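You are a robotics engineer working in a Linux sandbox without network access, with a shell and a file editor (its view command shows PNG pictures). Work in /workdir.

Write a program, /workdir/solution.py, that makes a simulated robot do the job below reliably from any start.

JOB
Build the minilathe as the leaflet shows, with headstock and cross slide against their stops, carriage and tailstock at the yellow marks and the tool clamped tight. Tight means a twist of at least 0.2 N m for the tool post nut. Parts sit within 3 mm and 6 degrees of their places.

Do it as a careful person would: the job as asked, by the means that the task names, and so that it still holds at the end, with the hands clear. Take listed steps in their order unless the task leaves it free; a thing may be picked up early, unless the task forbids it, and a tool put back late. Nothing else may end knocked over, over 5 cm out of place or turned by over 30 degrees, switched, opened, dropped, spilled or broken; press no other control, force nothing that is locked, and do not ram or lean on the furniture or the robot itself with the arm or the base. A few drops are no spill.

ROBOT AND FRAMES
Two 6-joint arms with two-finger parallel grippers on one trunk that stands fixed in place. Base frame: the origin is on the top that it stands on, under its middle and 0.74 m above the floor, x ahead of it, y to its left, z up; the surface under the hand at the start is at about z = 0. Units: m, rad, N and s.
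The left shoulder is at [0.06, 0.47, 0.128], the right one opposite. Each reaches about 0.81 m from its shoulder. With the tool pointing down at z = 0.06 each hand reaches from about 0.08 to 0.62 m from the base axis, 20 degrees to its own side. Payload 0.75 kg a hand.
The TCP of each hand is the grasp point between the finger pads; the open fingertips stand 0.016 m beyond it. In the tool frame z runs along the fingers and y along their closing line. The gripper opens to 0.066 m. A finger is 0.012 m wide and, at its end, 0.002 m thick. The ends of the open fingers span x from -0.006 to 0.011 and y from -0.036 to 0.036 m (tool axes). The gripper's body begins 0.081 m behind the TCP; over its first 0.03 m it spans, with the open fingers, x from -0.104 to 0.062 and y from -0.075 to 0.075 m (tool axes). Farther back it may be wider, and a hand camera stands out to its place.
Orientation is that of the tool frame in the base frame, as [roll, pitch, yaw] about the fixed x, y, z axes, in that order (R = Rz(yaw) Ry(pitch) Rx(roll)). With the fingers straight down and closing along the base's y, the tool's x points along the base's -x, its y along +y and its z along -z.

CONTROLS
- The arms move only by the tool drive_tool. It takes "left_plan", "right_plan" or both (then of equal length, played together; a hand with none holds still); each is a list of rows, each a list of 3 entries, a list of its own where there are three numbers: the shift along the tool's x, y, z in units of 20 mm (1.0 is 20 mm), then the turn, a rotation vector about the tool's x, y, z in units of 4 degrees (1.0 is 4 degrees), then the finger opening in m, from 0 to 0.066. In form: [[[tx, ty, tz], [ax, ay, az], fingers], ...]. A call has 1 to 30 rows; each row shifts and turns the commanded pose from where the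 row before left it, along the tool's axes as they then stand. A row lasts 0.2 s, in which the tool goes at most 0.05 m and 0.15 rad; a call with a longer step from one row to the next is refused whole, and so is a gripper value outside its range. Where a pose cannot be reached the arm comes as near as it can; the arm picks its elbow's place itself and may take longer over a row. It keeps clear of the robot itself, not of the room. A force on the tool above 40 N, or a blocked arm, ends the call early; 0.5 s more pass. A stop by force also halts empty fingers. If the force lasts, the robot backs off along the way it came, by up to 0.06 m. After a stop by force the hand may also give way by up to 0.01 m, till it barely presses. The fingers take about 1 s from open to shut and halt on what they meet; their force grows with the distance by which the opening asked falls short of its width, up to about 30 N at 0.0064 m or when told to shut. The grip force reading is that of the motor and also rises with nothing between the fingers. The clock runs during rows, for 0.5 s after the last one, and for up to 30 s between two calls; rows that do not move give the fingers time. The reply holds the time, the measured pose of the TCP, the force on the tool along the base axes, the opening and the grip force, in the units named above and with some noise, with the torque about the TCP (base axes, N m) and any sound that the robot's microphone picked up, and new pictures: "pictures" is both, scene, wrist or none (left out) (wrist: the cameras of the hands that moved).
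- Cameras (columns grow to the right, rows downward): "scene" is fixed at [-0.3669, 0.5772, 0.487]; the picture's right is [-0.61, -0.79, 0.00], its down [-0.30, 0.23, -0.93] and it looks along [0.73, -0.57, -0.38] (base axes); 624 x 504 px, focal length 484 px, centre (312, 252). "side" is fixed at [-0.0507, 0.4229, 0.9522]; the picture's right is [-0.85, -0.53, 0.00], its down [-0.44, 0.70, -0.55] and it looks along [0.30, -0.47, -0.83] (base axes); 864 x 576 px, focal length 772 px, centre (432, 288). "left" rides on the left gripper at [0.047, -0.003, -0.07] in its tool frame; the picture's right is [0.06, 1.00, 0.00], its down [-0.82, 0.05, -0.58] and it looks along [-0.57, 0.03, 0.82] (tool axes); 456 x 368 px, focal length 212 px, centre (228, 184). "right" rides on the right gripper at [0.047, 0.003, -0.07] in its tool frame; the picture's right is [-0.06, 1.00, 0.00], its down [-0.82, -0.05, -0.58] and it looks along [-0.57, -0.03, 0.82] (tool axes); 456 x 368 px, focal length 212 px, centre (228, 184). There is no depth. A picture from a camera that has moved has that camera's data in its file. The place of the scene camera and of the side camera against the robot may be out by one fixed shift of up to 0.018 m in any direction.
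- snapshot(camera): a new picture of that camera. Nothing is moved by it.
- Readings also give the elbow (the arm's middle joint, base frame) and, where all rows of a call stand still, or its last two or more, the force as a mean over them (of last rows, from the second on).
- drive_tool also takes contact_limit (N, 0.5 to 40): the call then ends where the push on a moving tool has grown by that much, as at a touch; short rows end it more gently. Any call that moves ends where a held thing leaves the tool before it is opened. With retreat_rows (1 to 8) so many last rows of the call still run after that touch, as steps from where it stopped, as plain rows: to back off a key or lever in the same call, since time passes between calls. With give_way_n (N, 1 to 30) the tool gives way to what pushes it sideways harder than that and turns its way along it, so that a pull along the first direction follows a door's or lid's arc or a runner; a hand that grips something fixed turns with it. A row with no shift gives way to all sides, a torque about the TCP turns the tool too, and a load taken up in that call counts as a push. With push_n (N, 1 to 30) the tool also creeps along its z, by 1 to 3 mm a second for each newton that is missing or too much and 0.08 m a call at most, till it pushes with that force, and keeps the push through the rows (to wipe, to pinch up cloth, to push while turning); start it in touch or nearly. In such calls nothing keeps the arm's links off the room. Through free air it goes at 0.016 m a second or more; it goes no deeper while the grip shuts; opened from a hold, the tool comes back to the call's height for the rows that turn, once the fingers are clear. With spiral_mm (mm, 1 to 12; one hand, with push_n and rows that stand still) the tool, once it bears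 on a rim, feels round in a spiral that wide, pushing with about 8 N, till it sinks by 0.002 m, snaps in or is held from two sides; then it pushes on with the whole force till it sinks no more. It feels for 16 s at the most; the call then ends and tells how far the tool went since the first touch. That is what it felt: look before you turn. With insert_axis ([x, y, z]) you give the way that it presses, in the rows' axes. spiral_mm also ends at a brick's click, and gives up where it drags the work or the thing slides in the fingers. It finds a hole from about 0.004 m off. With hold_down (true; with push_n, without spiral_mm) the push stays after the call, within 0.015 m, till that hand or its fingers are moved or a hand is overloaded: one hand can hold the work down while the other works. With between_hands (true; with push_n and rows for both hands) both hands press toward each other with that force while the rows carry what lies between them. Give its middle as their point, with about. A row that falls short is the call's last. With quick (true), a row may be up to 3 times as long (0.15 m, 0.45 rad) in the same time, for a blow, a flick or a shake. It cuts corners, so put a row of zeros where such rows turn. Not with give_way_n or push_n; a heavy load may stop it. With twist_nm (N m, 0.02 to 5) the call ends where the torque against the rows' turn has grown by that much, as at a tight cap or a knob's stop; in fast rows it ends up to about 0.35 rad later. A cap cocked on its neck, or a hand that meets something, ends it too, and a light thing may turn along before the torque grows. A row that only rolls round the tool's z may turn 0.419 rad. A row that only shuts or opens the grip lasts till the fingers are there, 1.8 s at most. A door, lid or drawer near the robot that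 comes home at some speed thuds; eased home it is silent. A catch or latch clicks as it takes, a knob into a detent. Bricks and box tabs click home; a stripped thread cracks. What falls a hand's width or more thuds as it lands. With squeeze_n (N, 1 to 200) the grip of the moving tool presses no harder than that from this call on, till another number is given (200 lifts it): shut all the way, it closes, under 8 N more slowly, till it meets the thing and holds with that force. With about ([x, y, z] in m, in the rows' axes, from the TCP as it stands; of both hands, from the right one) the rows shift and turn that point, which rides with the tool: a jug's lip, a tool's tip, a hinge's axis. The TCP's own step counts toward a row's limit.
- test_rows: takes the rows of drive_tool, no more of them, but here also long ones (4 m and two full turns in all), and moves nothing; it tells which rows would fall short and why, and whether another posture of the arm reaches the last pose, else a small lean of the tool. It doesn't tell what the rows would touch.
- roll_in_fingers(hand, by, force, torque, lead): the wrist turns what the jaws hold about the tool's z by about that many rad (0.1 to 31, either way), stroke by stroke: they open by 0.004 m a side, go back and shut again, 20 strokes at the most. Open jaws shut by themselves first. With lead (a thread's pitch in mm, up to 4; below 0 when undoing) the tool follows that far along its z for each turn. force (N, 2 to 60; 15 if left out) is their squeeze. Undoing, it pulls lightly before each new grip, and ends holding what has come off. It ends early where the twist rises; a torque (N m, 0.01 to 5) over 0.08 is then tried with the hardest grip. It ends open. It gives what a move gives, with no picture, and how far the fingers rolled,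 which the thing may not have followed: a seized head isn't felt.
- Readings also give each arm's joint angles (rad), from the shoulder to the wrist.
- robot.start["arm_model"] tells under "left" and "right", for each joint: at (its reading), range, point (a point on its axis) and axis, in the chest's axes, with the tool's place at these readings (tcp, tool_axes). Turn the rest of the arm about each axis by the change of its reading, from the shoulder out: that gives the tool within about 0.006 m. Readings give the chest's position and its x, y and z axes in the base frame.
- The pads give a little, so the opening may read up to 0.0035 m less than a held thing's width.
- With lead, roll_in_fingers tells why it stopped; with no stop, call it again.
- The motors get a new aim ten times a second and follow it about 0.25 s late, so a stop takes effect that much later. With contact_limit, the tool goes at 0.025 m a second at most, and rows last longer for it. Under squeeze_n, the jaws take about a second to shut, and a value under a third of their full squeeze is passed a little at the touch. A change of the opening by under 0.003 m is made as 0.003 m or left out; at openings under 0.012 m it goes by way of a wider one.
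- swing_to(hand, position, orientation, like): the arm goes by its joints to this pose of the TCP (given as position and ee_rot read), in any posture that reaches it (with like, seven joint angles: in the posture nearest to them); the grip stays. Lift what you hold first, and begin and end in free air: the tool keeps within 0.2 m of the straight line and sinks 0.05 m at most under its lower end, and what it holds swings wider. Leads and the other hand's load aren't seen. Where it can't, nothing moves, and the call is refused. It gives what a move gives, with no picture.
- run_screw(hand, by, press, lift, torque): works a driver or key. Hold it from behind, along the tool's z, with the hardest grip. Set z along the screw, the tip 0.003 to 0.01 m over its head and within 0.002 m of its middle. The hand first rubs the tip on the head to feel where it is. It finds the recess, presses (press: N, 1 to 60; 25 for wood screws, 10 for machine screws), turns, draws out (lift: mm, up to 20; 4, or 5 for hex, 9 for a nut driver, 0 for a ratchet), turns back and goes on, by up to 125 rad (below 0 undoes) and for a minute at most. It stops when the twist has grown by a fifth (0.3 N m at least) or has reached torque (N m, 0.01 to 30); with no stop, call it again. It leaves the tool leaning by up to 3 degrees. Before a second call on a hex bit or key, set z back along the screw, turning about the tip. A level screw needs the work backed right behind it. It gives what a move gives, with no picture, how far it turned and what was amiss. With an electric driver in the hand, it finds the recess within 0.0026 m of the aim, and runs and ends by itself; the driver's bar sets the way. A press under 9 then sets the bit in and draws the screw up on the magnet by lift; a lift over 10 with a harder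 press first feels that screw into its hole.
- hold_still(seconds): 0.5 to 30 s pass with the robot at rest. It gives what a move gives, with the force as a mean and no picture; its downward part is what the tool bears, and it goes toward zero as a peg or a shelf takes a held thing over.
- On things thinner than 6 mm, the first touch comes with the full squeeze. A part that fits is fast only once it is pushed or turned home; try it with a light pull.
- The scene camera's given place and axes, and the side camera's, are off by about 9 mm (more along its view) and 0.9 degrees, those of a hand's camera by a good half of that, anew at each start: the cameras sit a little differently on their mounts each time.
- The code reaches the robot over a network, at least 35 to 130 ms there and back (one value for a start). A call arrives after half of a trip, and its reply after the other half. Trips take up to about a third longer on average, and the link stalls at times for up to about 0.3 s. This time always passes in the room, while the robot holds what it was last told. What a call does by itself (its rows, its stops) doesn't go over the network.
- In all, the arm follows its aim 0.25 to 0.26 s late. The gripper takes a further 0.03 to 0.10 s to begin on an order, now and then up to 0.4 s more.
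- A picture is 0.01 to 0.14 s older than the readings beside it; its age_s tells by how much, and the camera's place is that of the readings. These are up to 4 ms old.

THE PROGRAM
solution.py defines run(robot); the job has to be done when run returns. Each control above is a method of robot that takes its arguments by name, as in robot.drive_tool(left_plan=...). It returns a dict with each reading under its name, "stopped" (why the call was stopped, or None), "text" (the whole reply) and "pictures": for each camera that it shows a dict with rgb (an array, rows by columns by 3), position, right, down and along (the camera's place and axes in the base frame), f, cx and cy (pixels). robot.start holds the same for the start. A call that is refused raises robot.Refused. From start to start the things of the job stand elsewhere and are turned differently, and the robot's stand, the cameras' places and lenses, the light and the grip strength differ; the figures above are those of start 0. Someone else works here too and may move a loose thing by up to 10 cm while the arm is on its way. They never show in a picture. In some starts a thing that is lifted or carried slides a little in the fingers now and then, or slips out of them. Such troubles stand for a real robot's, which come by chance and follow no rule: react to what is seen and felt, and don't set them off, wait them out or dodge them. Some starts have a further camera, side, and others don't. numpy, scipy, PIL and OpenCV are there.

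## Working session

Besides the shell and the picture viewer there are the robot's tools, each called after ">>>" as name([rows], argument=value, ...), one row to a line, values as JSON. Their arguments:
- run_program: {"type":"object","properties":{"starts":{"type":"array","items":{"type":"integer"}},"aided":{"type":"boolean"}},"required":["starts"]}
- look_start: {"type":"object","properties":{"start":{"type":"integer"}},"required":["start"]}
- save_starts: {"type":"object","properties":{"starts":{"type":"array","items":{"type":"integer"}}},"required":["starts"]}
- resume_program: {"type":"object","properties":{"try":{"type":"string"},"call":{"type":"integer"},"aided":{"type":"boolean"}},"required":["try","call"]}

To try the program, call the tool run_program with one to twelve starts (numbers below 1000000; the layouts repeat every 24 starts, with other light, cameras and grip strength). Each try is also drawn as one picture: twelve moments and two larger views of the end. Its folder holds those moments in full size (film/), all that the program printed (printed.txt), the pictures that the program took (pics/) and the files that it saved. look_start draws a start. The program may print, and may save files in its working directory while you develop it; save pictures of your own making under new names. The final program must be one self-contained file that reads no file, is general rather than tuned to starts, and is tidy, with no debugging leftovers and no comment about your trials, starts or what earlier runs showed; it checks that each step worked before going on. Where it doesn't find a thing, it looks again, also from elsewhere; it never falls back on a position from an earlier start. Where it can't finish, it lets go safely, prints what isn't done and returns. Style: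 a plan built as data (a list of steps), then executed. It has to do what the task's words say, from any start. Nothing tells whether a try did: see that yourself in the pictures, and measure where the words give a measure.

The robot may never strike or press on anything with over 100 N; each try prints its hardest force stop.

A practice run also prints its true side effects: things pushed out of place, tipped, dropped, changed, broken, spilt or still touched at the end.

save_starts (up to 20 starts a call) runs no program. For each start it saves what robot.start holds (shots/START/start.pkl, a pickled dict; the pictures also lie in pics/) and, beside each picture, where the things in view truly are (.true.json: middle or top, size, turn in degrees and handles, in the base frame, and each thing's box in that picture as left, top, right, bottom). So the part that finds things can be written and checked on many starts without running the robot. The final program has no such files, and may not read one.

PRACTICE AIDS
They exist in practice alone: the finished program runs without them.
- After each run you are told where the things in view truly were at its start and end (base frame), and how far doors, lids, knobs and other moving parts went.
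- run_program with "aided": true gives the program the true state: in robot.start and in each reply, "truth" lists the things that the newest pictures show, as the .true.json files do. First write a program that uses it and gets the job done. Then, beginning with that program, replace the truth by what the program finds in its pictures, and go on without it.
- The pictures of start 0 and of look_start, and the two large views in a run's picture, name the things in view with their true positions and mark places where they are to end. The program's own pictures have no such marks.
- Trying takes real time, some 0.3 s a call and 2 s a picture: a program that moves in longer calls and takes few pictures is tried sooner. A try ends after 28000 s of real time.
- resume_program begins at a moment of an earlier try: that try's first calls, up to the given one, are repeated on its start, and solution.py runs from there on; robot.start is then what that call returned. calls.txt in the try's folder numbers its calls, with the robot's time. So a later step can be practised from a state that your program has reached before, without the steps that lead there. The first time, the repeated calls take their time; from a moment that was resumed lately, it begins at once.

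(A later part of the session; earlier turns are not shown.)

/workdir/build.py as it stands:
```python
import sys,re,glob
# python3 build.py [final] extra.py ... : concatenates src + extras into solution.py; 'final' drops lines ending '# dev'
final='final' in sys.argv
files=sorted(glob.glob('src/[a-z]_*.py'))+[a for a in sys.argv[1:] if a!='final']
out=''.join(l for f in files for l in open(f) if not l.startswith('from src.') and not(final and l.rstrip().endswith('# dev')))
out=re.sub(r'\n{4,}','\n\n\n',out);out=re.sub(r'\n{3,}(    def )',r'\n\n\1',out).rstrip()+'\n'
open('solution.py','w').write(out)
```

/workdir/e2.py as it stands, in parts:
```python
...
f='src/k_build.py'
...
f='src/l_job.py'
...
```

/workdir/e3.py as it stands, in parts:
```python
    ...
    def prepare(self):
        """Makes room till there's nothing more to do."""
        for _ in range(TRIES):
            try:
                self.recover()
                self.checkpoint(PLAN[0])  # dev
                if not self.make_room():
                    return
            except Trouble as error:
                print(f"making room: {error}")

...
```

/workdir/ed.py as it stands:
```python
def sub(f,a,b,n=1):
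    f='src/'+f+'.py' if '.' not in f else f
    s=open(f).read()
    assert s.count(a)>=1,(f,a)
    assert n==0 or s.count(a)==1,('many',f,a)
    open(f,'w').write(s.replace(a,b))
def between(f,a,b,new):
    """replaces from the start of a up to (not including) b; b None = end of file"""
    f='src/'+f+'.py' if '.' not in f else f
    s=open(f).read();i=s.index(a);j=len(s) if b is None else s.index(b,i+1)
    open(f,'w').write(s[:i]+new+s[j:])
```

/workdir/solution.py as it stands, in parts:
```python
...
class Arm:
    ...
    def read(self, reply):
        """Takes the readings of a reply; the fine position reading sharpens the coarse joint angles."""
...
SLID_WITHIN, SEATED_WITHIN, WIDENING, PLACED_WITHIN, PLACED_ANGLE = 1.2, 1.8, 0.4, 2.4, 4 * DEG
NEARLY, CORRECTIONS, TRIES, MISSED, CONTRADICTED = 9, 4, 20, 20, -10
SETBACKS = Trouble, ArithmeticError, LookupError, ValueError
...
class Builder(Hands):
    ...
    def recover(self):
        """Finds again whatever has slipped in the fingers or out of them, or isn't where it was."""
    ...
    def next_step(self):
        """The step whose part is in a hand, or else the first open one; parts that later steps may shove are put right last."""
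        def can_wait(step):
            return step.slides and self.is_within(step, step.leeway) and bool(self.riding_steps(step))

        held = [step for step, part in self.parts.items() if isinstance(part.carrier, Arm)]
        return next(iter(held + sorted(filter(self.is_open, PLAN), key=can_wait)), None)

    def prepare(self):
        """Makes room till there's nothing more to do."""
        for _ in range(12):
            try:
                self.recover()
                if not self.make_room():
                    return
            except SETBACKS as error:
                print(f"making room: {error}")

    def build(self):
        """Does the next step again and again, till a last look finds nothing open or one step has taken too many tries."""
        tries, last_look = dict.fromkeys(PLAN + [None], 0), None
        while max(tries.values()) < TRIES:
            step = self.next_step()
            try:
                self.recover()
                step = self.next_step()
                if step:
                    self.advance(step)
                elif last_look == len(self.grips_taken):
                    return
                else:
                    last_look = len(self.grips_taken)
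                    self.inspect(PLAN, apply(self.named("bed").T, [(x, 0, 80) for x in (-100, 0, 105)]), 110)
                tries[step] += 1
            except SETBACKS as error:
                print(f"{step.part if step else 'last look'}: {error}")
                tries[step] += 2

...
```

>>> run_program(starts=[2020,2021,2022,2023,2025,2026,2027,2029,2030,2033,2036,2038])

```text
start 2020: the program ran to its end; ended at 2460 s after 1049 calls; force stops 10, the hardest at 40 N; side effects: none; picture: runs/034_start2020/film.png
truly, at the start (base frame, m): lathe bed middle [0.168, -0.266, 0.026], turned 178.0 degrees; headstock middle [0.538, -0.405, 0.038], turned -170.0 degrees; spindle gear middle [0.191, 0.225, 0.033], turned -97.0 degrees; motor unit middle [0.315, 0.034, 0.027], turned 61.0 degrees; gear guard middle [0.304, 0.214, 0.078], turned -97.0 degrees; lathe chuck middle [0.226, 0.159, 0.035], turned -99.0 degrees; carriage middle [0.275, -0.407, 0.029], turned -90.0 degrees; cross slide middle [0.105, 0.11, 0.038], turned 97.0 degrees; tool post middle [0.155, -0.087, 0.006], turned -53.0 degrees; turning tool middle [0.441, -0.103, 0.023], turned -83.0 degrees; clamp ring middle [0.414, -0.292, 0.004], turned 7.0 degrees; tailstock middle [0.381, -0.447, 0.046], turned 151.0 degrees; tail centre middle [0.325, -0.504, 0.028], turned 90.0 degrees; end stop middle [0.384, -0.591, 0.021], turned -73.0 degrees; handwheel middle [0.15, 0.17, 0.029], turned -97.0 degrees; handwheel middle [0.235, -0.471, 0.029], turned -94.0 degrees
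truly, at the end (base frame, m): lathe bed middle [0.238, -0.161, 0.026], turned 131.0 degrees; headstock middle [0.303, -0.236, 0.071], turned 131.0 degrees; spindle gear middle [0.324, -0.26, 0.082], turned -139.0 degrees; motor unit middle [0.308, -0.242, 0.12], turned 131.0 degrees; gear guard middle [0.327, -0.263, 0.075], turned 132.0 degrees; lathe chuck middle [0.276, -0.205, 0.081], turned -139.0 degrees; carriage middle [0.233, -0.157, 0.049], turned 130.0 degrees; cross slide middle [0.25, -0.143, 0.074], turned 129.0 degrees; tool post middle [0.254, -0.141, 0.076], turned 129.0 degrees; turning tool middle [0.262, -0.147, 0.078], turned 129.0 degrees; clamp ring middle [0.254, -0.141, 0.086], turned 14.0 degrees; tailstock middle [0.169, -0.084, 0.066], turned 132.0 degrees; tail centre middle [0.187, -0.103, 0.082], turned -135.0 degrees; end stop middle [0.143, -0.053, 0.031], turned 132.0 degrees; handwheel middle [0.29, -0.111, 0.065], turned 129.0 degrees; handwheel middle [0.153, -0.066, 0.082], turned -137.0 degrees
making room: the right arm stopped short
making room: the right arm stopped short
making room: the right arm stopped short
making room: the right arm stopped short
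making room: the right arm stopped short
making room: the right arm stopped short
making room: the right arm stopped short
making room: the right arm stopped short
making room: the right arm stopped short
making room: the right arm stopped short
post: the post isn't where it was
The lathe is built.

start 2021: the program ran to its end; ended at 2214 s after 829 calls; force stops 0; side effects: none; picture: runs/034_start2021/film.png
truly, at the start (base frame, m): lathe bed middle [0.207, -0.229, 0.026], turned -23.0 degrees; headstock middle [0.427, -0.397, 0.051], turned -90.0 degrees; spindle gear middle [0.325, 0.271, 0.033], turned -94.0 degrees; motor unit middle [0.199, 0.187, 0.02], turned -87.0 degrees; gear guard middle [0.438, 0.266, 0.078], turned -94.0 degrees; lathe chuck middle [0.363, 0.207, 0.035], turned -96.0 degrees; carriage middle [0.307, -0.393, 0.029], turned -90.0 degrees; cross slide middle [0.317, 0.082, 0.023], turned -119.0 degrees; tool post middle [0.154, 0.047, 0.006], turned -46.0 degrees; turning tool middle [0.476, -0.153, 0.023], turned -85.0 degrees; clamp ring middle [0.308, 0.011, 0.004], turned 143.0 degrees; tailstock middle [0.498, -0.423, 0.034], turned -89.0 degrees; tail centre middle [0.357, -0.491, 0.028], turned 90.0 degrees; end stop middle [0.401, -0.592, 0.021], turned -150.0 degrees; handwheel middle [0.286, 0.214, 0.029], turned -94.0 degrees; handwheel middle [0.267, -0.457, 0.029], turned -97.0 degrees
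truly, at the end (base frame, m): lathe bed middle [0.207, -0.229, 0.026], turned -23.0 degrees; headstock middle [0.116, -0.19, 0.071], turned -22.0 degrees; motor unit middle [0.109, -0.187, 0.12], turned -21.0 degrees; gear guard middle [0.082, -0.175, 0.075], turned -23.0 degrees; lathe chuck middle [0.154, -0.205, 0.081], turned -112.0 degrees; carriage middle [0.213, -0.231, 0.049], turned -25.0 degrees; cross slide middle [0.204, -0.251, 0.074], turned -26.0 degrees; tool post middle [0.202, -0.255, 0.076], turned -25.0 degrees; turning tool middle [0.193, -0.25, 0.078], turned -26.0 degrees; clamp ring middle [0.202, -0.255, 0.086], turned 116.0 degrees; tailstock middle [0.301, -0.268, 0.066], turned -23.0 degrees; tail centre middle [0.277, -0.258, 0.082], turned 68.0 degrees; end stop middle [0.34, -0.285, 0.031], turned 157.0 degrees; handwheel middle [0.322, -0.278, 0.082], turned 67.0 degrees; handwheel middle [0.182, -0.297, 0.065], turned 155.0 degrees; tool post nut middle [0.202, -0.255, 0.096], turned 159.0 degrees
gear: the gear doesn't go in
The lathe is built.

start 2022: the program ran to its end; ended at 892 s after 282 calls; force stops 9, the hardest at 40 N; side effects: none; picture: runs/034_start2022/film.png
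truly, at the start (base frame, m): lathe bed middle [0.229, -0.166, 0.026], turned 73.0 degrees; headstock middle [0.43, -0.425, 0.038], turned -87.0 degrees; spindle gear middle [0.22, 0.241, 0.033], turned -80.0 degrees; motor unit middle [0.385, 0.157, 0.032], turned -93.0 degrees; gear guard middle [0.333, 0.245, 0.078], turned -89.0 degrees; lathe chuck middle [0.263, 0.18, 0.035], turned -96.0 degrees; carriage middle [0.249, -0.402, 0.029], turned -90.0 degrees; cross slide middle [0.228, 0.054, 0.026], turned -103.0 degrees; tool post middle [0.356, -0.022, 0.006], turned 7.0 degrees; turning tool middle [0.428, -0.096, 0.023], turned -91.0 degrees; clamp ring middle [0.446, -0.28, 0.004], turned -48.0 degrees; tailstock middle [0.452, -0.561, 0.034], turned -97.0 degrees; tail centre middle [0.299, -0.5, 0.028], turned 90.0 degrees; end stop middle [0.348, -0.594, 0.021], turned -108.0 degrees; handwheel middle [0.186, 0.181, 0.029], turned -89.0 degrees; handwheel middle [0.209, -0.466, 0.029], turned -91.0 degrees
truly, at the end (base frame, m): lathe bed middle [0.229, -0.166, 0.026], turned 73.0 degrees; headstock middle [0.2, -0.26, 0.071], turned 73.0 degrees; spindle gear middle [0.191, -0.291, 0.082], turned -17.0 degrees; motor unit middle [0.198, -0.268, 0.12], turned 72.0 degrees; gear guard middle [0.333, 0.245, 0.078], turned -89.0 degrees; lathe chuck middle [0.213, -0.221, 0.081], turned -121.0 degrees; carriage middle [0.249, -0.402, 0.029], turned -90.0 degrees; cross slide middle [0.228, 0.054, 0.026], turned -103.0 degrees; tool post middle [0.356, -0.022, 0.006], turned 7.0 degrees; turning tool middle [0.428, -0.096, 0.023], turned -91.0 degrees; clamp ring middle [0.446, -0.28, 0.004], turned -48.0 degrees; tailstock middle [0.452, -0.561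, 0.034], turned -97.0 degrees; tail centre middle [0.299, -0.5, 0.028], turned 91.0 degrees; end stop middle [0.348, -0.594, 0.021], turned -108.0 degrees; handwheel middle [0.186, 0.181, 0.029], turned -89.0 degrees; handwheel middle [0.209, -0.466, 0.029], turned -88.0 degrees
gear: the gear isn't where it was
motor: the right arm stopped short
motor: the right arm stopped short
motor: the right arm stopped short
motor: the right arm stopped short
motor: the right arm stopped short
motor: the right arm stopped short
motor: the right arm stopped short
motor: the right arm stopped short
motor: the right arm stopped short
Not done: guard on bed, carriage on bed, slide on carriage, post on slide, tool on post, ring on post, nut on ring, tailstock on bed, centre on tailstock, stop on bed, wheel on slide, wheel on tailstock

start 2023: the program ran to its end; ended at 2070 s after 836 calls; force stops 0; side effects: none; picture: runs/034_start2023/film.png
truly, at the start (base frame, m): lathe bed middle [0.294, -0.109, 0.026], turned 92.0 degrees; headstock middle [0.426, -0.427, 0.05], turned -176.0 degrees; spindle gear middle [0.287, 0.245, 0.033], turned -96.0 degrees; motor unit middle [0.185, 0.286, 0.024], turned -13.0 degrees; gear guard middle [0.4, 0.245, 0.078], turned -91.0 degrees; lathe chuck middle [0.327, 0.183, 0.035], turned -92.0 degrees; carriage middle [0.233, -0.356, 0.029], turned -89.0 degrees; cross slide middle [0.159, 0.09, 0.026], turned -20.0 degrees; tool post middle [0.495, -0.312, 0.006], turned -110.0 degrees; turning tool middle [0.418, -0.105, 0.023], turned -74.0 degrees; clamp ring middle [0.567, -0.482, 0.004], turned 113.0 degrees; tailstock middle [0.359, -0.585, 0.025], turned 1.0 degrees; tail centre middle [0.335,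 -0.455, 0.028], turned 84.0 degrees; end stop middle [0.231, -0.602, 0.021], turned -63.0 degrees; handwheel middle [0.25, 0.186, 0.029], turned -91.0 degrees; handwheel middle [0.248, -0.412, 0.029], turned -102.0 degrees
truly, at the end (base frame, m): lathe bed middle [0.287, -0.119, 0.026], turned 94.0 degrees; headstock middle [0.294, -0.217, 0.071], turned 94.0 degrees; spindle gear middle [0.297, -0.25, 0.082], turned -125.0 degrees; motor unit middle [0.295, -0.225, 0.12], turned 94.0 degrees; gear guard middle [0.297, -0.253, 0.075], turned 94.0 degrees; lathe chuck middle [0.291, -0.177, 0.082], turned 4.0 degrees; carriage middle [0.286, -0.112, 0.049], turned 93.0 degrees; cross slide middle [0.308, -0.112, 0.074], turned 92.0 degrees; tool post middle [0.312, -0.112, 0.076], turned 91.0 degrees; turning tool middle [0.314, -0.121, 0.078], turned 91.0 degrees; clamp ring middle [0.312, -0.111, 0.086], turned -107.0 degrees; tailstock middle [0.28, -0.016, 0.066], turned 94.0 degrees; tail centre middle [0.281, -0.043, 0.082], turned -154.0 degrees; end stop middle [0.276, 0.025, 0.031], turned 94.0 degrees; handwheel middle [0.359, -0.11, 0.065], turned 92.0 degrees; handwheel middle [0.278, 0.007, 0.082], turned -112.0 degrees
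The lathe is built.

start 2025: the program ran to its end; ended at 1762 s after 709 calls; force stops 0; side effects: none; picture: runs/034_start2025/film.png
truly, at the start (base frame, m): lathe bed middle [0.332, -0.104, 0.026], turned -90.0 degrees; headstock middle [0.454, -0.461, 0.038], turned -13.0 degrees; spindle gear middle [0.287, 0.257, 0.033], turned -83.0 degrees; motor unit middle [0.475, 0.146, 0.027], turned 150.0 degrees; gear guard middle [0.4, 0.26, 0.078], turned -89.0 degrees; lathe chuck middle [0.33, 0.196, 0.035], turned -95.0 degrees; carriage middle [0.316, -0.398, 0.029], turned -152.0 degrees; cross slide middle [0.185, 0.116, 0.026], turned 164.0 degrees; tool post middle [0.223, -0.242, 0.006], turned 16.0 degrees; turning tool middle [0.448, -0.085, 0.023], turned -90.0 degrees; clamp ring middle [0.351, -0.297, 0.004], turned 80.0 degrees; tailstock middle [0.426, -0.596, 0.023], turned -67.0 degrees; tail centre middle [0.296, -0.492, 0.028], turned 85.0 degrees; end stop middle [0.267, -0.601, 0.021], turned 125.0 degrees; handwheel middle [0.253, 0.198, 0.029], turned -89.0 degrees; handwheel middle [0.209, -0.451, 0.029], turned -95.0 degrees
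truly, at the end (base frame, m): lathe bed middle [0.332, -0.104, 0.026], turned -90.0 degrees; headstock middle [0.332, -0.005, 0.071], turned -91.0 degrees; spindle gear middle [0.332, 0.027, 0.082], turned 179.0 degrees; motor unit middle [0.332, 0.003, 0.12], turned -91.0 degrees; gear guard middle [0.332, 0.032, 0.075], turned -90.0 degrees; lathe chuck middle [0.331, -0.046, 0.082], turned -1.0 degrees; carriage middle [0.333, -0.109, 0.049], turned -90.0 degrees; cross slide middle [0.311, -0.109, 0.074], turned -90.0 degrees; tool post middle [0.307, -0.109, 0.076], turned -89.0 degrees; turning tool middle [0.305, -0.099, 0.078], turned -89.0 degrees; clamp ring middle [0.306, -0.108, 0.086], turned 178.0 degrees; tailstock middle [0.332, -0.208, 0.066], turned -90.0 degrees; tail centre middle [0.332, -0.182, 0.082], turned 167.0 degrees; end stop middle [0.332, -0.248, 0.031], turned 90.0 degrees; handwheel middle [0.26, -0.109, 0.065], turned -90.0 degrees; handwheel middle [0.332, -0.231, 0.082], turned 0.0 degrees
tailstock: the right arm stopped short
The lathe is built.

start 2026: the program ran to its end; ended at 2313 s after 883 calls; force stops 0; side effects: none; picture: runs/034_start2026/film.png
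truly, at the start (base frame, m): lathe bed middle [0.354, -0.084, 0.026], turned 91.0 degrees; headstock middle [0.451, -0.284, 0.04], turned -92.0 degrees; spindle gear middle [0.31, 0.266, 0.033], turned -83.0 degrees; motor unit middle [0.465, 0.136, 0.032], turned -77.0 degrees; gear guard middle [0.423, 0.272, 0.078], turned -88.0 degrees; lathe chuck middle [0.355, 0.206, 0.035], turned -93.0 degrees; carriage middle [0.355, -0.33, 0.017], turned -172.0 degrees; cross slide middle [0.236, 0.068, 0.026], turned -178.0 degrees; tool post middle [0.509, -0.171, 0.014], turned 70.0 degrees; turning tool middle [0.474, -0.104, 0.023], turned -97.0 degrees; clamp ring middle [0.255, -0.226, 0.004], turned -120.0 degrees; tailstock middle [0.515, -0.506, 0.034], turned 106.0 degrees; tail centre middle [0.351, -0.49, 0.028], turned 89.0 degrees; end stop middle [0.249, -0.568, 0.007], turned 90.0 degrees; handwheel middle [0.278, 0.205, 0.029], turned -88.0 degrees; handwheel middle [0.262, -0.455, 0.029], turned -90.0 degrees
truly, at the end (base frame, m): lathe bed middle [0.354, -0.084, 0.026], turned 91.0 degrees; headstock middle [0.356, -0.183, 0.071], turned 91.0 degrees; spindle gear middle [0.356, -0.216, 0.082], turned -179.0 degrees; motor unit middle [0.356, -0.191, 0.12], turned 91.0 degrees; gear guard middle [0.355, -0.22, 0.075], turned 91.0 degrees; lathe chuck middle [0.355, -0.143, 0.082], turned 1.0 degrees; carriage middle [0.354, -0.078, 0.049], turned 90.0 degrees; cross slide middle [0.375, -0.078, 0.074], turned 90.0 degrees; tool post middle [0.38, -0.078, 0.076], turned 89.0 degrees; turning tool middle [0.381, -0.087, 0.078], turned 89.0 degrees; clamp ring middle [0.38, -0.078, 0.086], turned -13.0 degrees; tailstock middle [0.353, 0.019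, 0.066], turned 92.0 degrees; tail centre middle [0.354, -0.008, 0.082], turned -176.0 degrees; end stop middle [0.352, 0.06, 0.031], turned 90.0 degrees; handwheel middle [0.426, -0.078, 0.065], turned 90.0 degrees; handwheel middle [0.352, 0.042, 0.082], turned -51.0 degrees
tailstock: the tailstock doesn't get before its opening
wheel: the wheel isn't where it was
The lathe is built.

start 2027: the program ran to its end; ended at 2100 s after 836 calls; force stops 0; side effects: none; picture: runs/034_start2027/film.png
truly, at the start (base frame, m): lathe bed middle [0.255, -0.076, 0.026], turned -46.0 degrees; headstock middle [0.503, -0.395, 0.035], turned -9.0 degrees; spindle gear middle [0.297, 0.3, 0.033], turned -90.0 degrees; motor unit middle [0.52, 0.222, 0.02], turned -17.0 degrees; gear guard middle [0.41, 0.302, 0.078], turned -90.0 degrees; lathe chuck middle [0.339, 0.238, 0.035], turned -92.0 degrees; carriage middle [0.32, -0.275, 0.026], turned -51.0 degrees; cross slide middle [0.175, 0.188, 0.026], turned -27.0 degrees; tool post middle [0.364, 0.106, 0.006], turned -3.0 degrees; turning tool middle [0.46, -0.007, 0.023], turned -92.0 degrees; clamp ring middle [0.138, -0.27, 0.004], turned 103.0 degrees; tailstock middle [0.449, -0.532, 0.034], turned -77.0 degrees; tail centre middle [0.338, -0.431, 0.028], turned 88.0 degrees; end stop middle [0.219, -0.452, 0.033], turned 132.0 degrees; handwheel middle [0.262, 0.24, 0.029], turned -90.0 degrees; handwheel middle [0.25, -0.393, 0.029], turned -90.0 degrees
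truly, at the end (base frame, m): lathe bed middle [0.255, -0.075, 0.026], turned -46.0 degrees; headstock middle [0.186, -0.004, 0.071], turned -46.0 degrees; spindle gear middle [0.164, 0.019, 0.082], turned 44.0 degrees; motor unit middle [0.181, 0.001, 0.12], turned -46.0 degrees; gear guard middle [0.16, 0.022, 0.075], turned -46.0 degrees; lathe chuck middle [0.215, -0.034, 0.081], turned -136.0 degrees; carriage middle [0.259, -0.08, 0.049], turned -47.0 degrees; cross slide middle [0.243, -0.094, 0.074], turned -47.0 degrees; tool post middle [0.24, -0.097, 0.076], turned -48.0 degrees; turning tool middle [0.233, -0.091, 0.078], turned -48.0 degrees; clamp ring middle [0.24, -0.097, 0.086], turned 94.0 degrees; tailstock middle [0.327, -0.15, 0.066], turned -47.0 degrees; tail centre middle [0.308, -0.129, 0.082], turned -143.0 degrees; end stop middle [0.356, -0.178, 0.031], turned 133.0 degrees; handwheel middle [0.343, -0.167, 0.082], turned 43.0 degrees; handwheel middle [0.206, -0.129, 0.065], turned 133.0 degrees
slide: the slide doesn't go in
tool: the fingers don't get round the tool
tool: the fingers don't get round the tool
tool: the tool isn't where it was
tool: the tool isn't where it was
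The lathe is built.

start 2029: the program ran to its end; ended at 1846 s after 717 calls; force stops 0; side effects: none; picture: runs/034_start2029/film.png
truly, at the start (base frame, m): lathe bed middle [0.185, -0.241, 0.026], turned 3.0 degrees; headstock middle [0.544, -0.417, 0.038], turned 157.0 degrees; spindle gear middle [0.319, 0.257, 0.033], turned -90.0 degrees; motor unit middle [0.271, 0.06, 0.02], turned 171.0 degrees; gear guard middle [0.432, 0.261, 0.078], turned -89.0 degrees; lathe chuck middle [0.362, 0.196, 0.035], turned -90.0 degrees; carriage middle [0.398, -0.439, 0.029], turned -137.0 degrees; cross slide middle [0.312, 0.135, 0.038], turned -89.0 degrees; tool post middle [0.384, 0.025, 0.006], turned -147.0 degrees; turning tool middle [0.452, -0.143, 0.023], turned -85.0 degrees; clamp ring middle [0.366, -0.056, 0.004], turned 94.0 degrees; tailstock middle [0.456, -0.585, 0.034], turned -137.0 degrees; tail centre middle [0.323, -0.485, 0.028], turned 91.0 degrees; end stop middle [0.271, -0.553, 0.029], turned -177.0 degrees; handwheel middle [0.285, 0.197, 0.029], turned -89.0 degrees; handwheel middle [0.233, -0.452, 0.029], turned -92.0 degrees
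truly, at the end (base frame, m): lathe bed middle [0.248, -0.238, 0.026], turned 6.0 degrees; headstock middle [0.15, -0.249, 0.071], turned 6.0 degrees; spindle gear middle [0.117, -0.252, 0.082], turned -84.0 degrees; motor unit middle [0.142, -0.25, 0.12], turned 6.0 degrees; gear guard middle [0.114, -0.252, 0.075], turned 6.0 degrees; lathe chuck middle [0.19, -0.244, 0.081], turned -84.0 degrees; carriage middle [0.253, -0.237, 0.049], turned 6.0 degrees; cross slide middle [0.256, -0.258, 0.074], turned 6.0 degrees; tool post middle [0.256, -0.262, 0.076], turned 7.0 degrees; turning tool middle [0.247, -0.264, 0.078], turned 6.0 degrees; clamp ring middle [0.256, -0.262, 0.086], turned -89.0 degrees; tailstock middle [0.352, -0.227, 0.066], turned 7.0 degrees; tail centre middle [0.325, -0.23, 0.082], turned 97.0 degrees; end stop middle [0.391, -0.222, 0.031], turned -175.0 degrees; handwheel middle [0.374, -0.224, 0.082], turned 97.0 degrees; handwheel middle [0.262, -0.308, 0.065], turned 6.0 degrees
wheel: the fingers don't get round the wheel
The lathe is built.

start 2030: the program ran to its end; ended at 1764 s after 720 calls; force stops 0; side effects: none; picture: runs/034_start2030/film.png
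truly, at the start (base frame, m): lathe bed middle [0.332, -0.104, 0.026], turned -90.0 degrees; headstock middle [0.504, -0.341, 0.023], turned -71.0 degrees; spindle gear middle [0.297, 0.249, 0.033], turned -90.0 degrees; motor unit middle [0.519, 0.177, 0.02], turned 153.0 degrees; gear guard middle [0.41, 0.252, 0.078], turned -90.0 degrees; lathe chuck middle [0.339, 0.188, 0.035], turned -92.0 degrees; carriage middle [0.281, -0.345, 0.024], turned 155.0 degrees; cross slide middle [0.188, 0.073, 0.026], turned -177.0 degrees; tool post middle [0.428, 0.015, 0.013], turned 6.0 degrees; turning tool middle [0.449, -0.09, 0.023], turned -86.0 degrees; clamp ring middle [0.233, -0.029, 0.004], turned -87.0 degrees; tailstock middle [0.431, -0.581, 0.034], turned -40.0 degrees; tail centre middle [0.338, -0.501, 0.028], turned 93.0 degrees; end stop middle [0.233, -0.554, 0.033], turned -121.0 degrees; handwheel middle [0.262, 0.19, 0.029], turned -90.0 degrees; handwheel middle [0.246, -0.471, 0.029], turned -88.0 degrees
truly, at the end (base frame, m): lathe bed middle [0.332, -0.104, 0.026], turned -90.0 degrees; headstock middle [0.332, -0.005, 0.071], turned -90.0 degrees; spindle gear middle [0.332, 0.028, 0.082], turned 104.0 degrees; motor unit middle [0.332, 0.003, 0.12], turned -90.0 degrees; gear guard middle [0.332, 0.032, 0.075], turned -90.0 degrees; lathe chuck middle [0.332, -0.045, 0.081], turned 180.0 degrees; carriage middle [0.332, -0.11, 0.049], turned -88.0 degrees; cross slide middle [0.31, -0.111, 0.074], turned -87.0 degrees; tool post middle [0.306, -0.111, 0.076], turned -88.0 degrees; turning tool middle [0.304, -0.102, 0.078], turned -88.0 degrees; clamp ring middle [0.306, -0.111, 0.086], turned 153.0 degrees; tailstock middle [0.332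, -0.208, 0.066], turned -91.0 degrees; tail centre middle [0.333, -0.181, 0.082], turned 1.0 degrees; end stop middle [0.332, -0.248, 0.031], turned 90.0 degrees; handwheel middle [0.26, -0.113, 0.065], turned -88.0 degrees; handwheel middle [0.332, -0.231, 0.082], turned 23.0 degrees
nut: the nut isn't where it was
The lathe is built.

start 2033: the program ran to its end; ended at 1684 s after 729 calls; force stops 0; side effects: none; picture: runs/034_start2033/film.png
truly, at the start (base frame, m): lathe bed middle [0.212, -0.15, 0.026], turned -84.0 degrees; headstock middle [0.453, -0.351, 0.035], turned -163.0 degrees; spindle gear middle [0.303, 0.206, 0.033], turned -97.0 degrees; motor unit middle [0.211, 0.076, 0.027], turned 77.0 degrees; gear guard middle [0.416, 0.205, 0.078], turned -91.0 degrees; lathe chuck middle [0.343, 0.143, 0.035], turned -91.0 degrees; carriage middle [0.216, -0.369, 0.028], turned 18.0 degrees; cross slide middle [0.344, 0.048, 0.038], turned -44.0 degrees; tool post middle [0.388, -0.111, 0.006], turned -123.0 degrees; turning tool middle [0.467, -0.147, 0.023], turned -93.0 degrees; clamp ring middle [0.374, -0.206, 0.004], turned 131.0 degrees; tailstock middle [0.415, -0.63, 0.034], turned 14.0 degrees; tail centre middle [0.316, -0.506, 0.028], turned 99.0 degrees; end stop middle [0.313, -0.63, 0.021], turned 160.0 degrees; handwheel middle [0.266, 0.147, 0.029], turned -91.0 degrees; handwheel middle [0.222, -0.487, 0.029], turned -78.0 degrees
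truly, at the end (base frame, m): lathe bed middle [0.212, -0.15, 0.026], turned -84.0 degrees; headstock middle [0.202, -0.052, 0.071], turned -84.0 degrees; spindle gear middle [0.198, -0.02, 0.082], turned 6.0 degrees; motor unit middle [0.201, -0.045, 0.12], turned -84.0 degrees; gear guard middle [0.197, -0.015, 0.075], turned -84.0 degrees; lathe chuck middle [0.207, -0.093, 0.081], turned -174.0 degrees; carriage middle [0.213, -0.155, 0.049], turned -82.0 degrees; cross slide middle [0.191, -0.158, 0.074], turned -81.0 degrees; tool post middle [0.187, -0.159, 0.076], turned -81.0 degrees; turning tool middle [0.185, -0.149, 0.078], turned -81.0 degrees; tailstock middle [0.223, -0.253, 0.066], turned -84.0 degrees; tail centre middle [0.22, -0.225, 0.082], turned 170.0 degrees; end stop middle [0.228, -0.293, 0.031], turned -85.0 degrees; handwheel middle [0.226, -0.276, 0.082], turned 6.0 degrees; tool post nut middle [0.187, -0.159, 0.096], turned 110.0 degrees; bed parts board middle [0.299, -0.462, 0.015], turned -81.0 degrees
slide: the fingers don't get round the slide
The lathe is built.

start 2036: the program ran to its end; ended at 2209 s after 894 calls; force stops 0; side effects: none; picture: runs/034_start2036/film.png
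truly, at the start (base frame, m): lathe bed middle [0.242, -0.059, 0.026], turned -172.0 degrees; headstock middle [0.466, -0.307, 0.023], turned -93.0 degrees; spindle gear middle [0.178, 0.258, 0.033], turned -62.0 degrees; motor unit middle [0.42, 0.179, 0.023], turned -42.0 degrees; gear guard middle [0.28, 0.307, 0.078], turned -65.0 degrees; lathe chuck middle [0.242, 0.22, 0.035], turned -69.0 degrees; carriage middle [0.254, -0.311, 0.029], turned -86.0 degrees; cross slide middle [0.241, 0.083, 0.023], turned -69.0 degrees; tool post middle [0.165, -0.175, 0.006], turned 100.0 degrees; turning tool middle [0.46, -0.052, 0.023], turned -90.0 degrees; clamp ring middle [0.334, -0.208, 0.004], turned 126.0 degrees; tailstock middle [0.296, -0.534, 0.023], turned 8.0 degrees; tail centre middle [0.31, -0.406, 0.028], turned 94.0 degrees; end stop middle [0.238, -0.541, 0.021], turned 72.0 degrees; handwheel middle [0.171, 0.189, 0.029], turned -65.0 degrees; handwheel middle [0.218, -0.377, 0.029], turned -85.0 degrees
truly, at the end (base frame, m): lathe bed middle [0.268, -0.124, 0.026], turned -145.0 degrees; headstock middle [0.348, -0.068, 0.071], turned -144.0 degrees; spindle gear middle [0.375, -0.049, 0.082], turned 126.0 degrees; motor unit middle [0.355, -0.063, 0.12], turned -143.0 degrees; gear guard middle [0.378, -0.046, 0.075], turned -145.0 degrees; lathe chuck middle [0.316, -0.091, 0.082], turned -54.0 degrees; carriage middle [0.262, -0.128, 0.049], turned -146.0 degrees; cross slide middle [0.25, -0.11, 0.074], turned -146.0 degrees; tool post middle [0.247, -0.106, 0.076], turned -147.0 degrees; turning tool middle [0.256, -0.101, 0.078], turned -147.0 degrees; clamp ring middle [0.248, -0.106, 0.086], turned 86.0 degrees; tailstock middle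 [0.183, -0.184, 0.066], turned -145.0 degrees; tail centre middle [0.205, -0.169, 0.082], turned -54.0 degrees; end stop middle [0.15, -0.208, 0.031], turned -145.0 degrees; handwheel middle [0.222, -0.068, 0.065], turned -147.0 degrees; handwheel middle [0.164, -0.197, 0.082], turned 125.0 degrees
carriage: the carriage doesn't go in
tool: the fingers don't get round the tool
tool: the fingers don't get round the tool
ring: the post isn't where it was
tailstock: the stop can't be reached
The lathe is built.

start 2038: the program ran to its end; ended at 1801 s after 741 calls; force stops 0; side effects: none; picture: runs/034_start2038/film.png
truly, at the start (base frame, m): lathe bed middle [0.332, -0.054, 0.026], turned -90.0 degrees; headstock middle [0.566, -0.429, 0.023], turned 76.0 degrees; spindle gear middle [0.289, 0.31, 0.033], turned -89.0 degrees; motor unit middle [0.425, 0.163, 0.032], turned 94.0 degrees; gear guard middle [0.402, 0.308, 0.078], turned -92.0 degrees; lathe chuck middle [0.329, 0.247, 0.035], turned -96.0 degrees; carriage middle [0.375, -0.272, 0.017], turned 164.0 degrees; cross slide middle [0.229, 0.147, 0.037], turned -14.0 degrees; tool post middle [0.488, -0.198, 0.018], turned 114.0 degrees; turning tool middle [0.46, -0.053, 0.023], turned -85.0 degrees; clamp ring middle [0.245, -0.114, 0.004], turned 88.0 degrees; tailstock middle [0.421, -0.523, 0.034], turned -10.0 degrees; tail centre middle [0.386, -0.439, 0.028], turned 78.0 degrees; end stop middle [0.19, -0.408, 0.021], turned 161.0 degrees; handwheel middle [0.252, 0.252, 0.029], turned -92.0 degrees; handwheel middle [0.306, -0.386, 0.029], turned -104.0 degrees
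truly, at the end (base frame, m): lathe bed middle [0.332, -0.054, 0.026], turned -90.0 degrees; headstock middle [0.333, 0.045, 0.071], turned -90.0 degrees; spindle gear middle [0.332, 0.078, 0.082], turned 132.0 degrees; motor unit middle [0.333, 0.053, 0.12], turned -90.0 degrees; gear guard middle [0.332, 0.082, 0.075], turned -90.0 degrees; lathe chuck middle [0.332, 0.005, 0.081], turned 51.0 degrees; carriage middle [0.332, -0.059, 0.049], turned -91.0 degrees; cross slide middle [0.311, -0.058, 0.074], turned -91.0 degrees; tool post middle [0.307, -0.058, 0.076], turned -91.0 degrees; turning tool middle [0.305, -0.049, 0.078], turned -91.0 degrees; clamp ring middle [0.306, -0.058, 0.086], turned 85.0 degrees; tailstock middle [0.332, -0.157, 0.066], turned -91.0 degrees; tail centre middle [0.332, -0.13, 0.082], turned 169.0 degrees; end stop middle [0.332, -0.198, 0.031], turned 90.0 degrees; handwheel middle [0.26, -0.057, 0.065], turned -92.0 degrees; handwheel middle [0.332, -0.18, 0.082], turned 83.0 degrees
The lathe is built.
```

```bash
cd /workdir && ls runs/034_start2022 runs/034_start2022/film; ls runs/034_start2022/pics | tail -30 | tr '\n' ' '; tail -75 runs/034_start2022/calls.txt | cut -c1-140; ls runs/034_start2030 | head
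```

```text
runs/034_start2022:
calls.txt
film
film.png
pics
printed.txt
solution.py

runs/034_start2022/film:
00_0s.png
01_30s.png
02_62s.png
03_93s.png
04_125s.png
05_211s.png
06_299s.png
07_379s.png
08_475s.png
09_590s.png
10_742s.png
11_892s.png
303_right.json 303_right.png 306_right.json 306_right.png 307_right.json 307_right.png 308_right.json 308_right.png 309_right.json 309_right.png 312_right.json 312_right.png 313_right.json 313_right.png 314_right.json 314_right.png 316_right.json 316_right.png 317_right.json 317_right.png 318_right.json 318_right.png 319_right.json 319_right.png 320_right.json 320_right.png 321_right.json 321_right.png 325_right.json 325_right.png 208 716.2 s drive_tool
209 717.5 s drive_tool
210 718.7 s drive_tool
211 720.0 s drive_tool
212 722.7 s drive_tool
213 724.0 s drive_tool
214 725.0 s drive_tool
215 726.2 s drive_tool
216 727.8 s drive_tool
217 729.4 s drive_tool
218 731.0 s drive_tool
219 739.3 s drive_tool
220 741.9 s drive_tool
221 743.5 s drive_tool
222 744.8 s drive_tool
223 746.0 s drive_tool
224 747.1 s drive_tool
225 748.8 s drive_tool
226 750.0 s drive_tool
227 751.4 s drive_tool
228 756.7 s drive_tool
229 757.5 s drive_tool
230 761.9 s drive_tool
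231 762.6 s drive_tool
232 766.4 s drive_tool
233 767.2 s drive_tool
234 773.2 s drive_tool
235 774.0 s drive_tool
236 778.9 s drive_tool
237 779.6 s drive_tool
238 785.6 s drive_tool
239 786.4 s drive_tool
240 792.9 s drive_tool
241 793.7 s drive_tool
242 798.2 s drive_tool
243 799.0 s drive_tool
244 809.1 s drive_tool
245 809.9 s drive_tool
246 822.6 s drive_tool
247 829.2 s drive_tool
248 832.8 s drive_tool
249 833.6 s swing_to
250 834.6 s drive_tool
251 836.0 s drive_tool
252 837.5 s drive_tool
253 838.8 s drive_tool
254 840.2 s drive_tool
255 841.4 s drive_tool
256 842.7 s drive_tool
257 843.6 s drive_tool
258 844.9 s drive_tool
259 846.5 s drive_tool
260 848.8 s drive_tool
261 850.5 s drive_tool
262 858.5 s drive_tool
263 859.5 s drive_tool
264 861.1 s drive_tool
265 863.0 s drive_tool
266 864.2 s drive_tool
267 865.9 s drive_tool
268 867.1 s drive_tool
269 868.5 s drive_tool
270 872.6 s drive_tool
271 874.4 s drive_tool
272 876.1 s drive_tool
273 877.6 s drive_tool
274 879.0 s drive_tool
275 880.3 s drive_tool
276 881.7 s drive_tool
277 883.1 s drive_tool
278 884.5 s drive_tool
279 885.5 s drive_tool
280 886.6 s drive_tool
281 888.2 s drive_tool
282 892.4 s drive_tool
calls.txt
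film
film.png
pics
printed.txt
solution.py
```

View /workdir/runs/034_start2022/film.png

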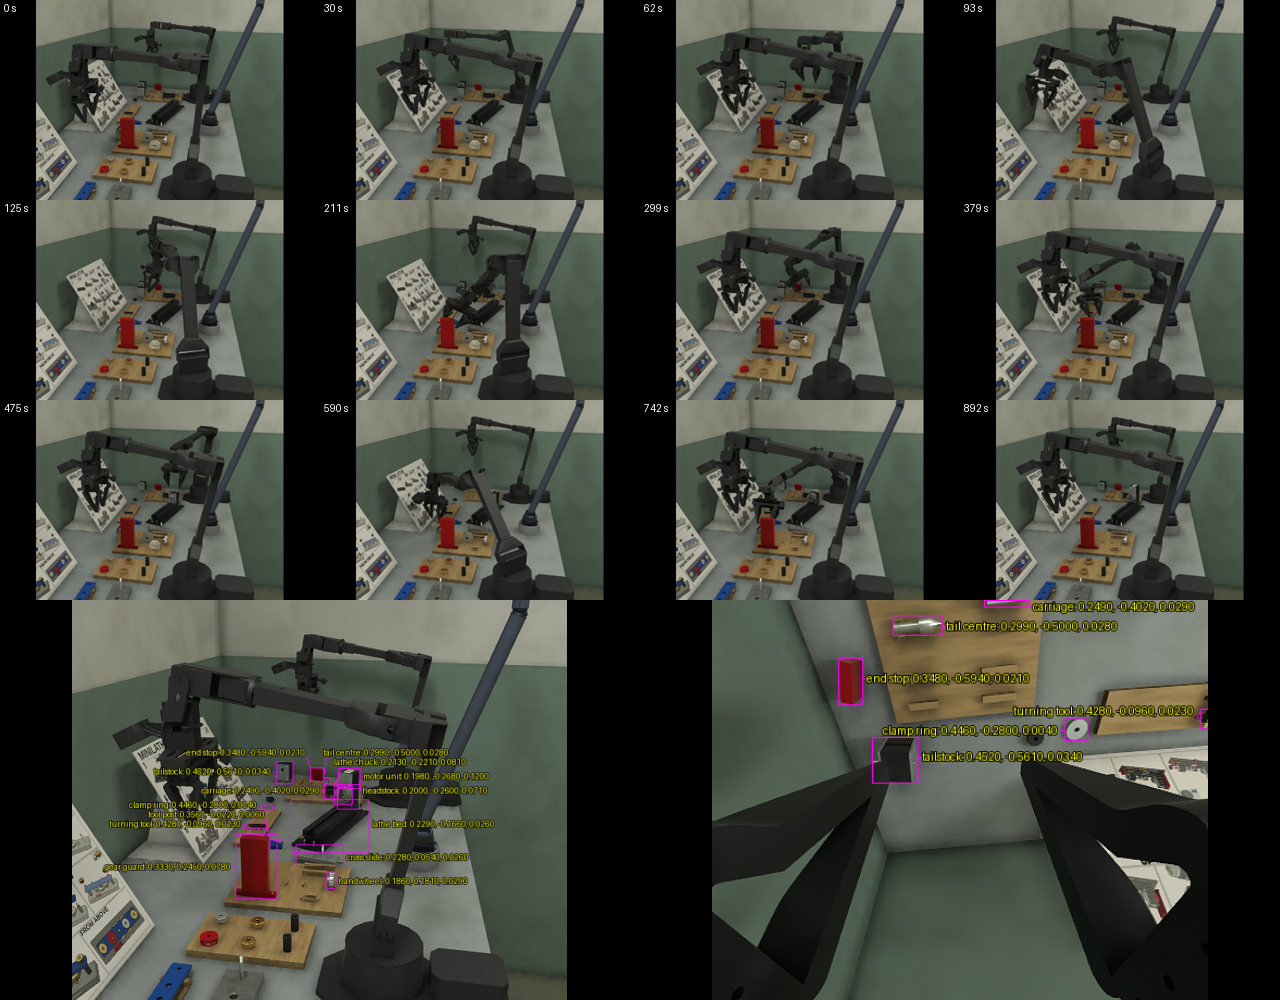

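```bash
cd /workdir && python3 - <<'E'
from ed import *
sub('l_job','while max(tries.values()) < TRIES:','while tries[self.next_step()] < TRIES:')
sub('l_job','till a last look finds nothing open or one step has taken too many tries.','till a last look finds nothing open or that step has taken too many tries.')
sub('l_job','9, 4, 20, 20, -10','9, 4, 30, 20, -10')
sub('l_job','        for _ in range(12):\n            try:\n                self.recover()','        for _ in range(TRIES):\n            try:\n                self.recover()')
E
python3 build.py final && diff solution.py old/final13.py; python3 lint.py | grep -v "attr?\|top 0"
for f in $(ls -d runs/0[12]*_start* runs/03[01]*); do [ -f $f/notes.txt ] && echo "$f $(ls -d ${f%_*}_* | wc -l) $(tail -1 $f/notes.txt)"; done | grep " real " | awk '$3>500' | cut -c1-90 | awk '!s[substr($1,1,8)]++' 
python3 - <<'E'
import glob,cv2,numpy as np
out=[]
for s,n in (('2033',8),('2021',8)):
    P=sorted(glob.glob(f'runs/034_start{s}/pics/*.png'),key=lambda f:int(f.split('/')[-1].split('_')[0]))[-n:]
    out+=[cv2.resize(cv2.imread(p),(342,276)) for p in P]
cv2.imwrite('v/a.png',np.vstack([np.hstack(out[i:i+4]) for i in range(0,16,4)]))
E
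```

```text
2496c2496
< NEARLY, CORRECTIONS, TRIES, MISSED, CONTRADICTED = 9, 4, 30, 20, -10
---
> NEARLY, CORRECTIONS, TRIES, MISSED, CONTRADICTED = 9, 4, 20, 20, -10
2764c2764
<         for _ in range(TRIES):
---
>         for _ in range(12):
2773c2773
<         """Does the next step again and again, till a last look finds nothing open or that step has taken too many tries."""
---
>         """Does the next step again and again, till a last look finds nothing open or one step has taken too many tries."""
2775c2775
<         while tries[self.next_step()] < TRIES:
---
>         while max(tries.values()) < TRIES:
unused run
unused def run
runs/030_start26 12    951 c354 p288 cpu 321 rss 272 real 2253
runs/031_start52 8    590 c127 p95 cpu 116 rss 287 real 762
```

View /workdir/v/a.png

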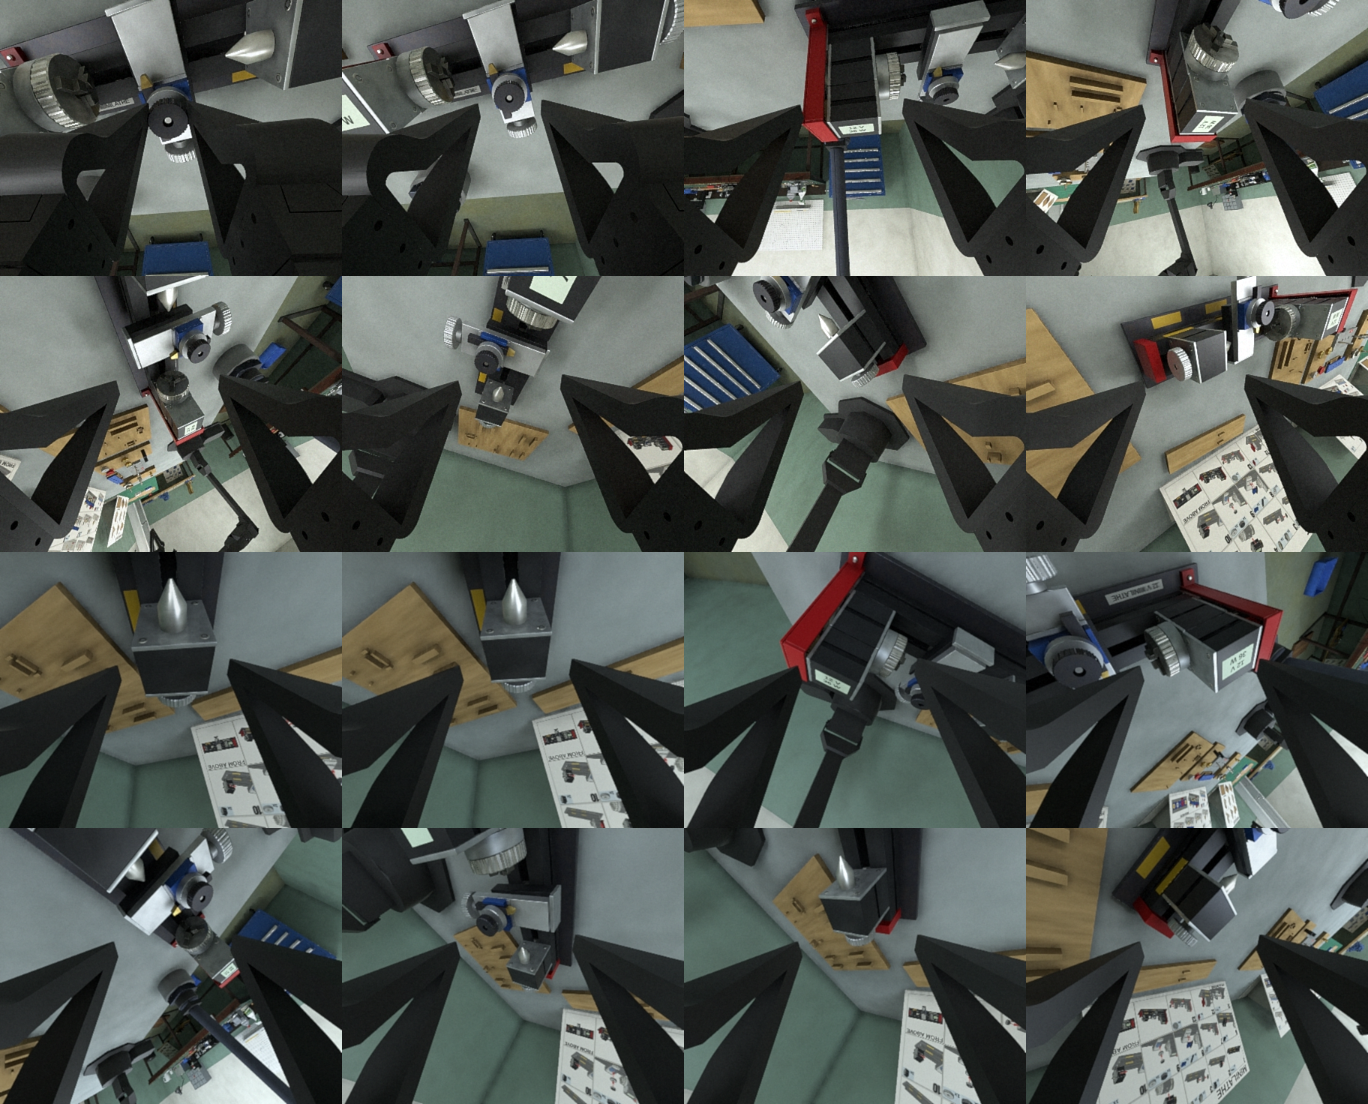

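```bash
cd /workdir && diff old/final13.py solution.py; python3 -c "import ast,sys; ast.parse(open('solution.py').read()); print('ok')"; wc -l solution.py; grep -n "open(\|\.save(\|imwrite\|truth\|pickle" solution.py | head
```

```text
2496c2496
< NEARLY, CORRECTIONS, TRIES, MISSED, CONTRADICTED = 9, 4, 20, 20, -10
---
> NEARLY, CORRECTIONS, TRIES, MISSED, CONTRADICTED = 9, 4, 30, 20, -10
2764c2764
<         for _ in range(12):
---
>         for _ in range(TRIES):
2773c2773
<         """Does the next step again and again, till a last look finds nothing open or one step has taken too many tries."""
---
>         """Does the next step again and again, till a last look finds nothing open or that step has taken too many tries."""
2775c2775
<         while max(tries.values()) < TRIES:
---
>         while tries[self.next_step()] < TRIES:
ok
2813 solution.py
2553:    def is_open(self, step):
```

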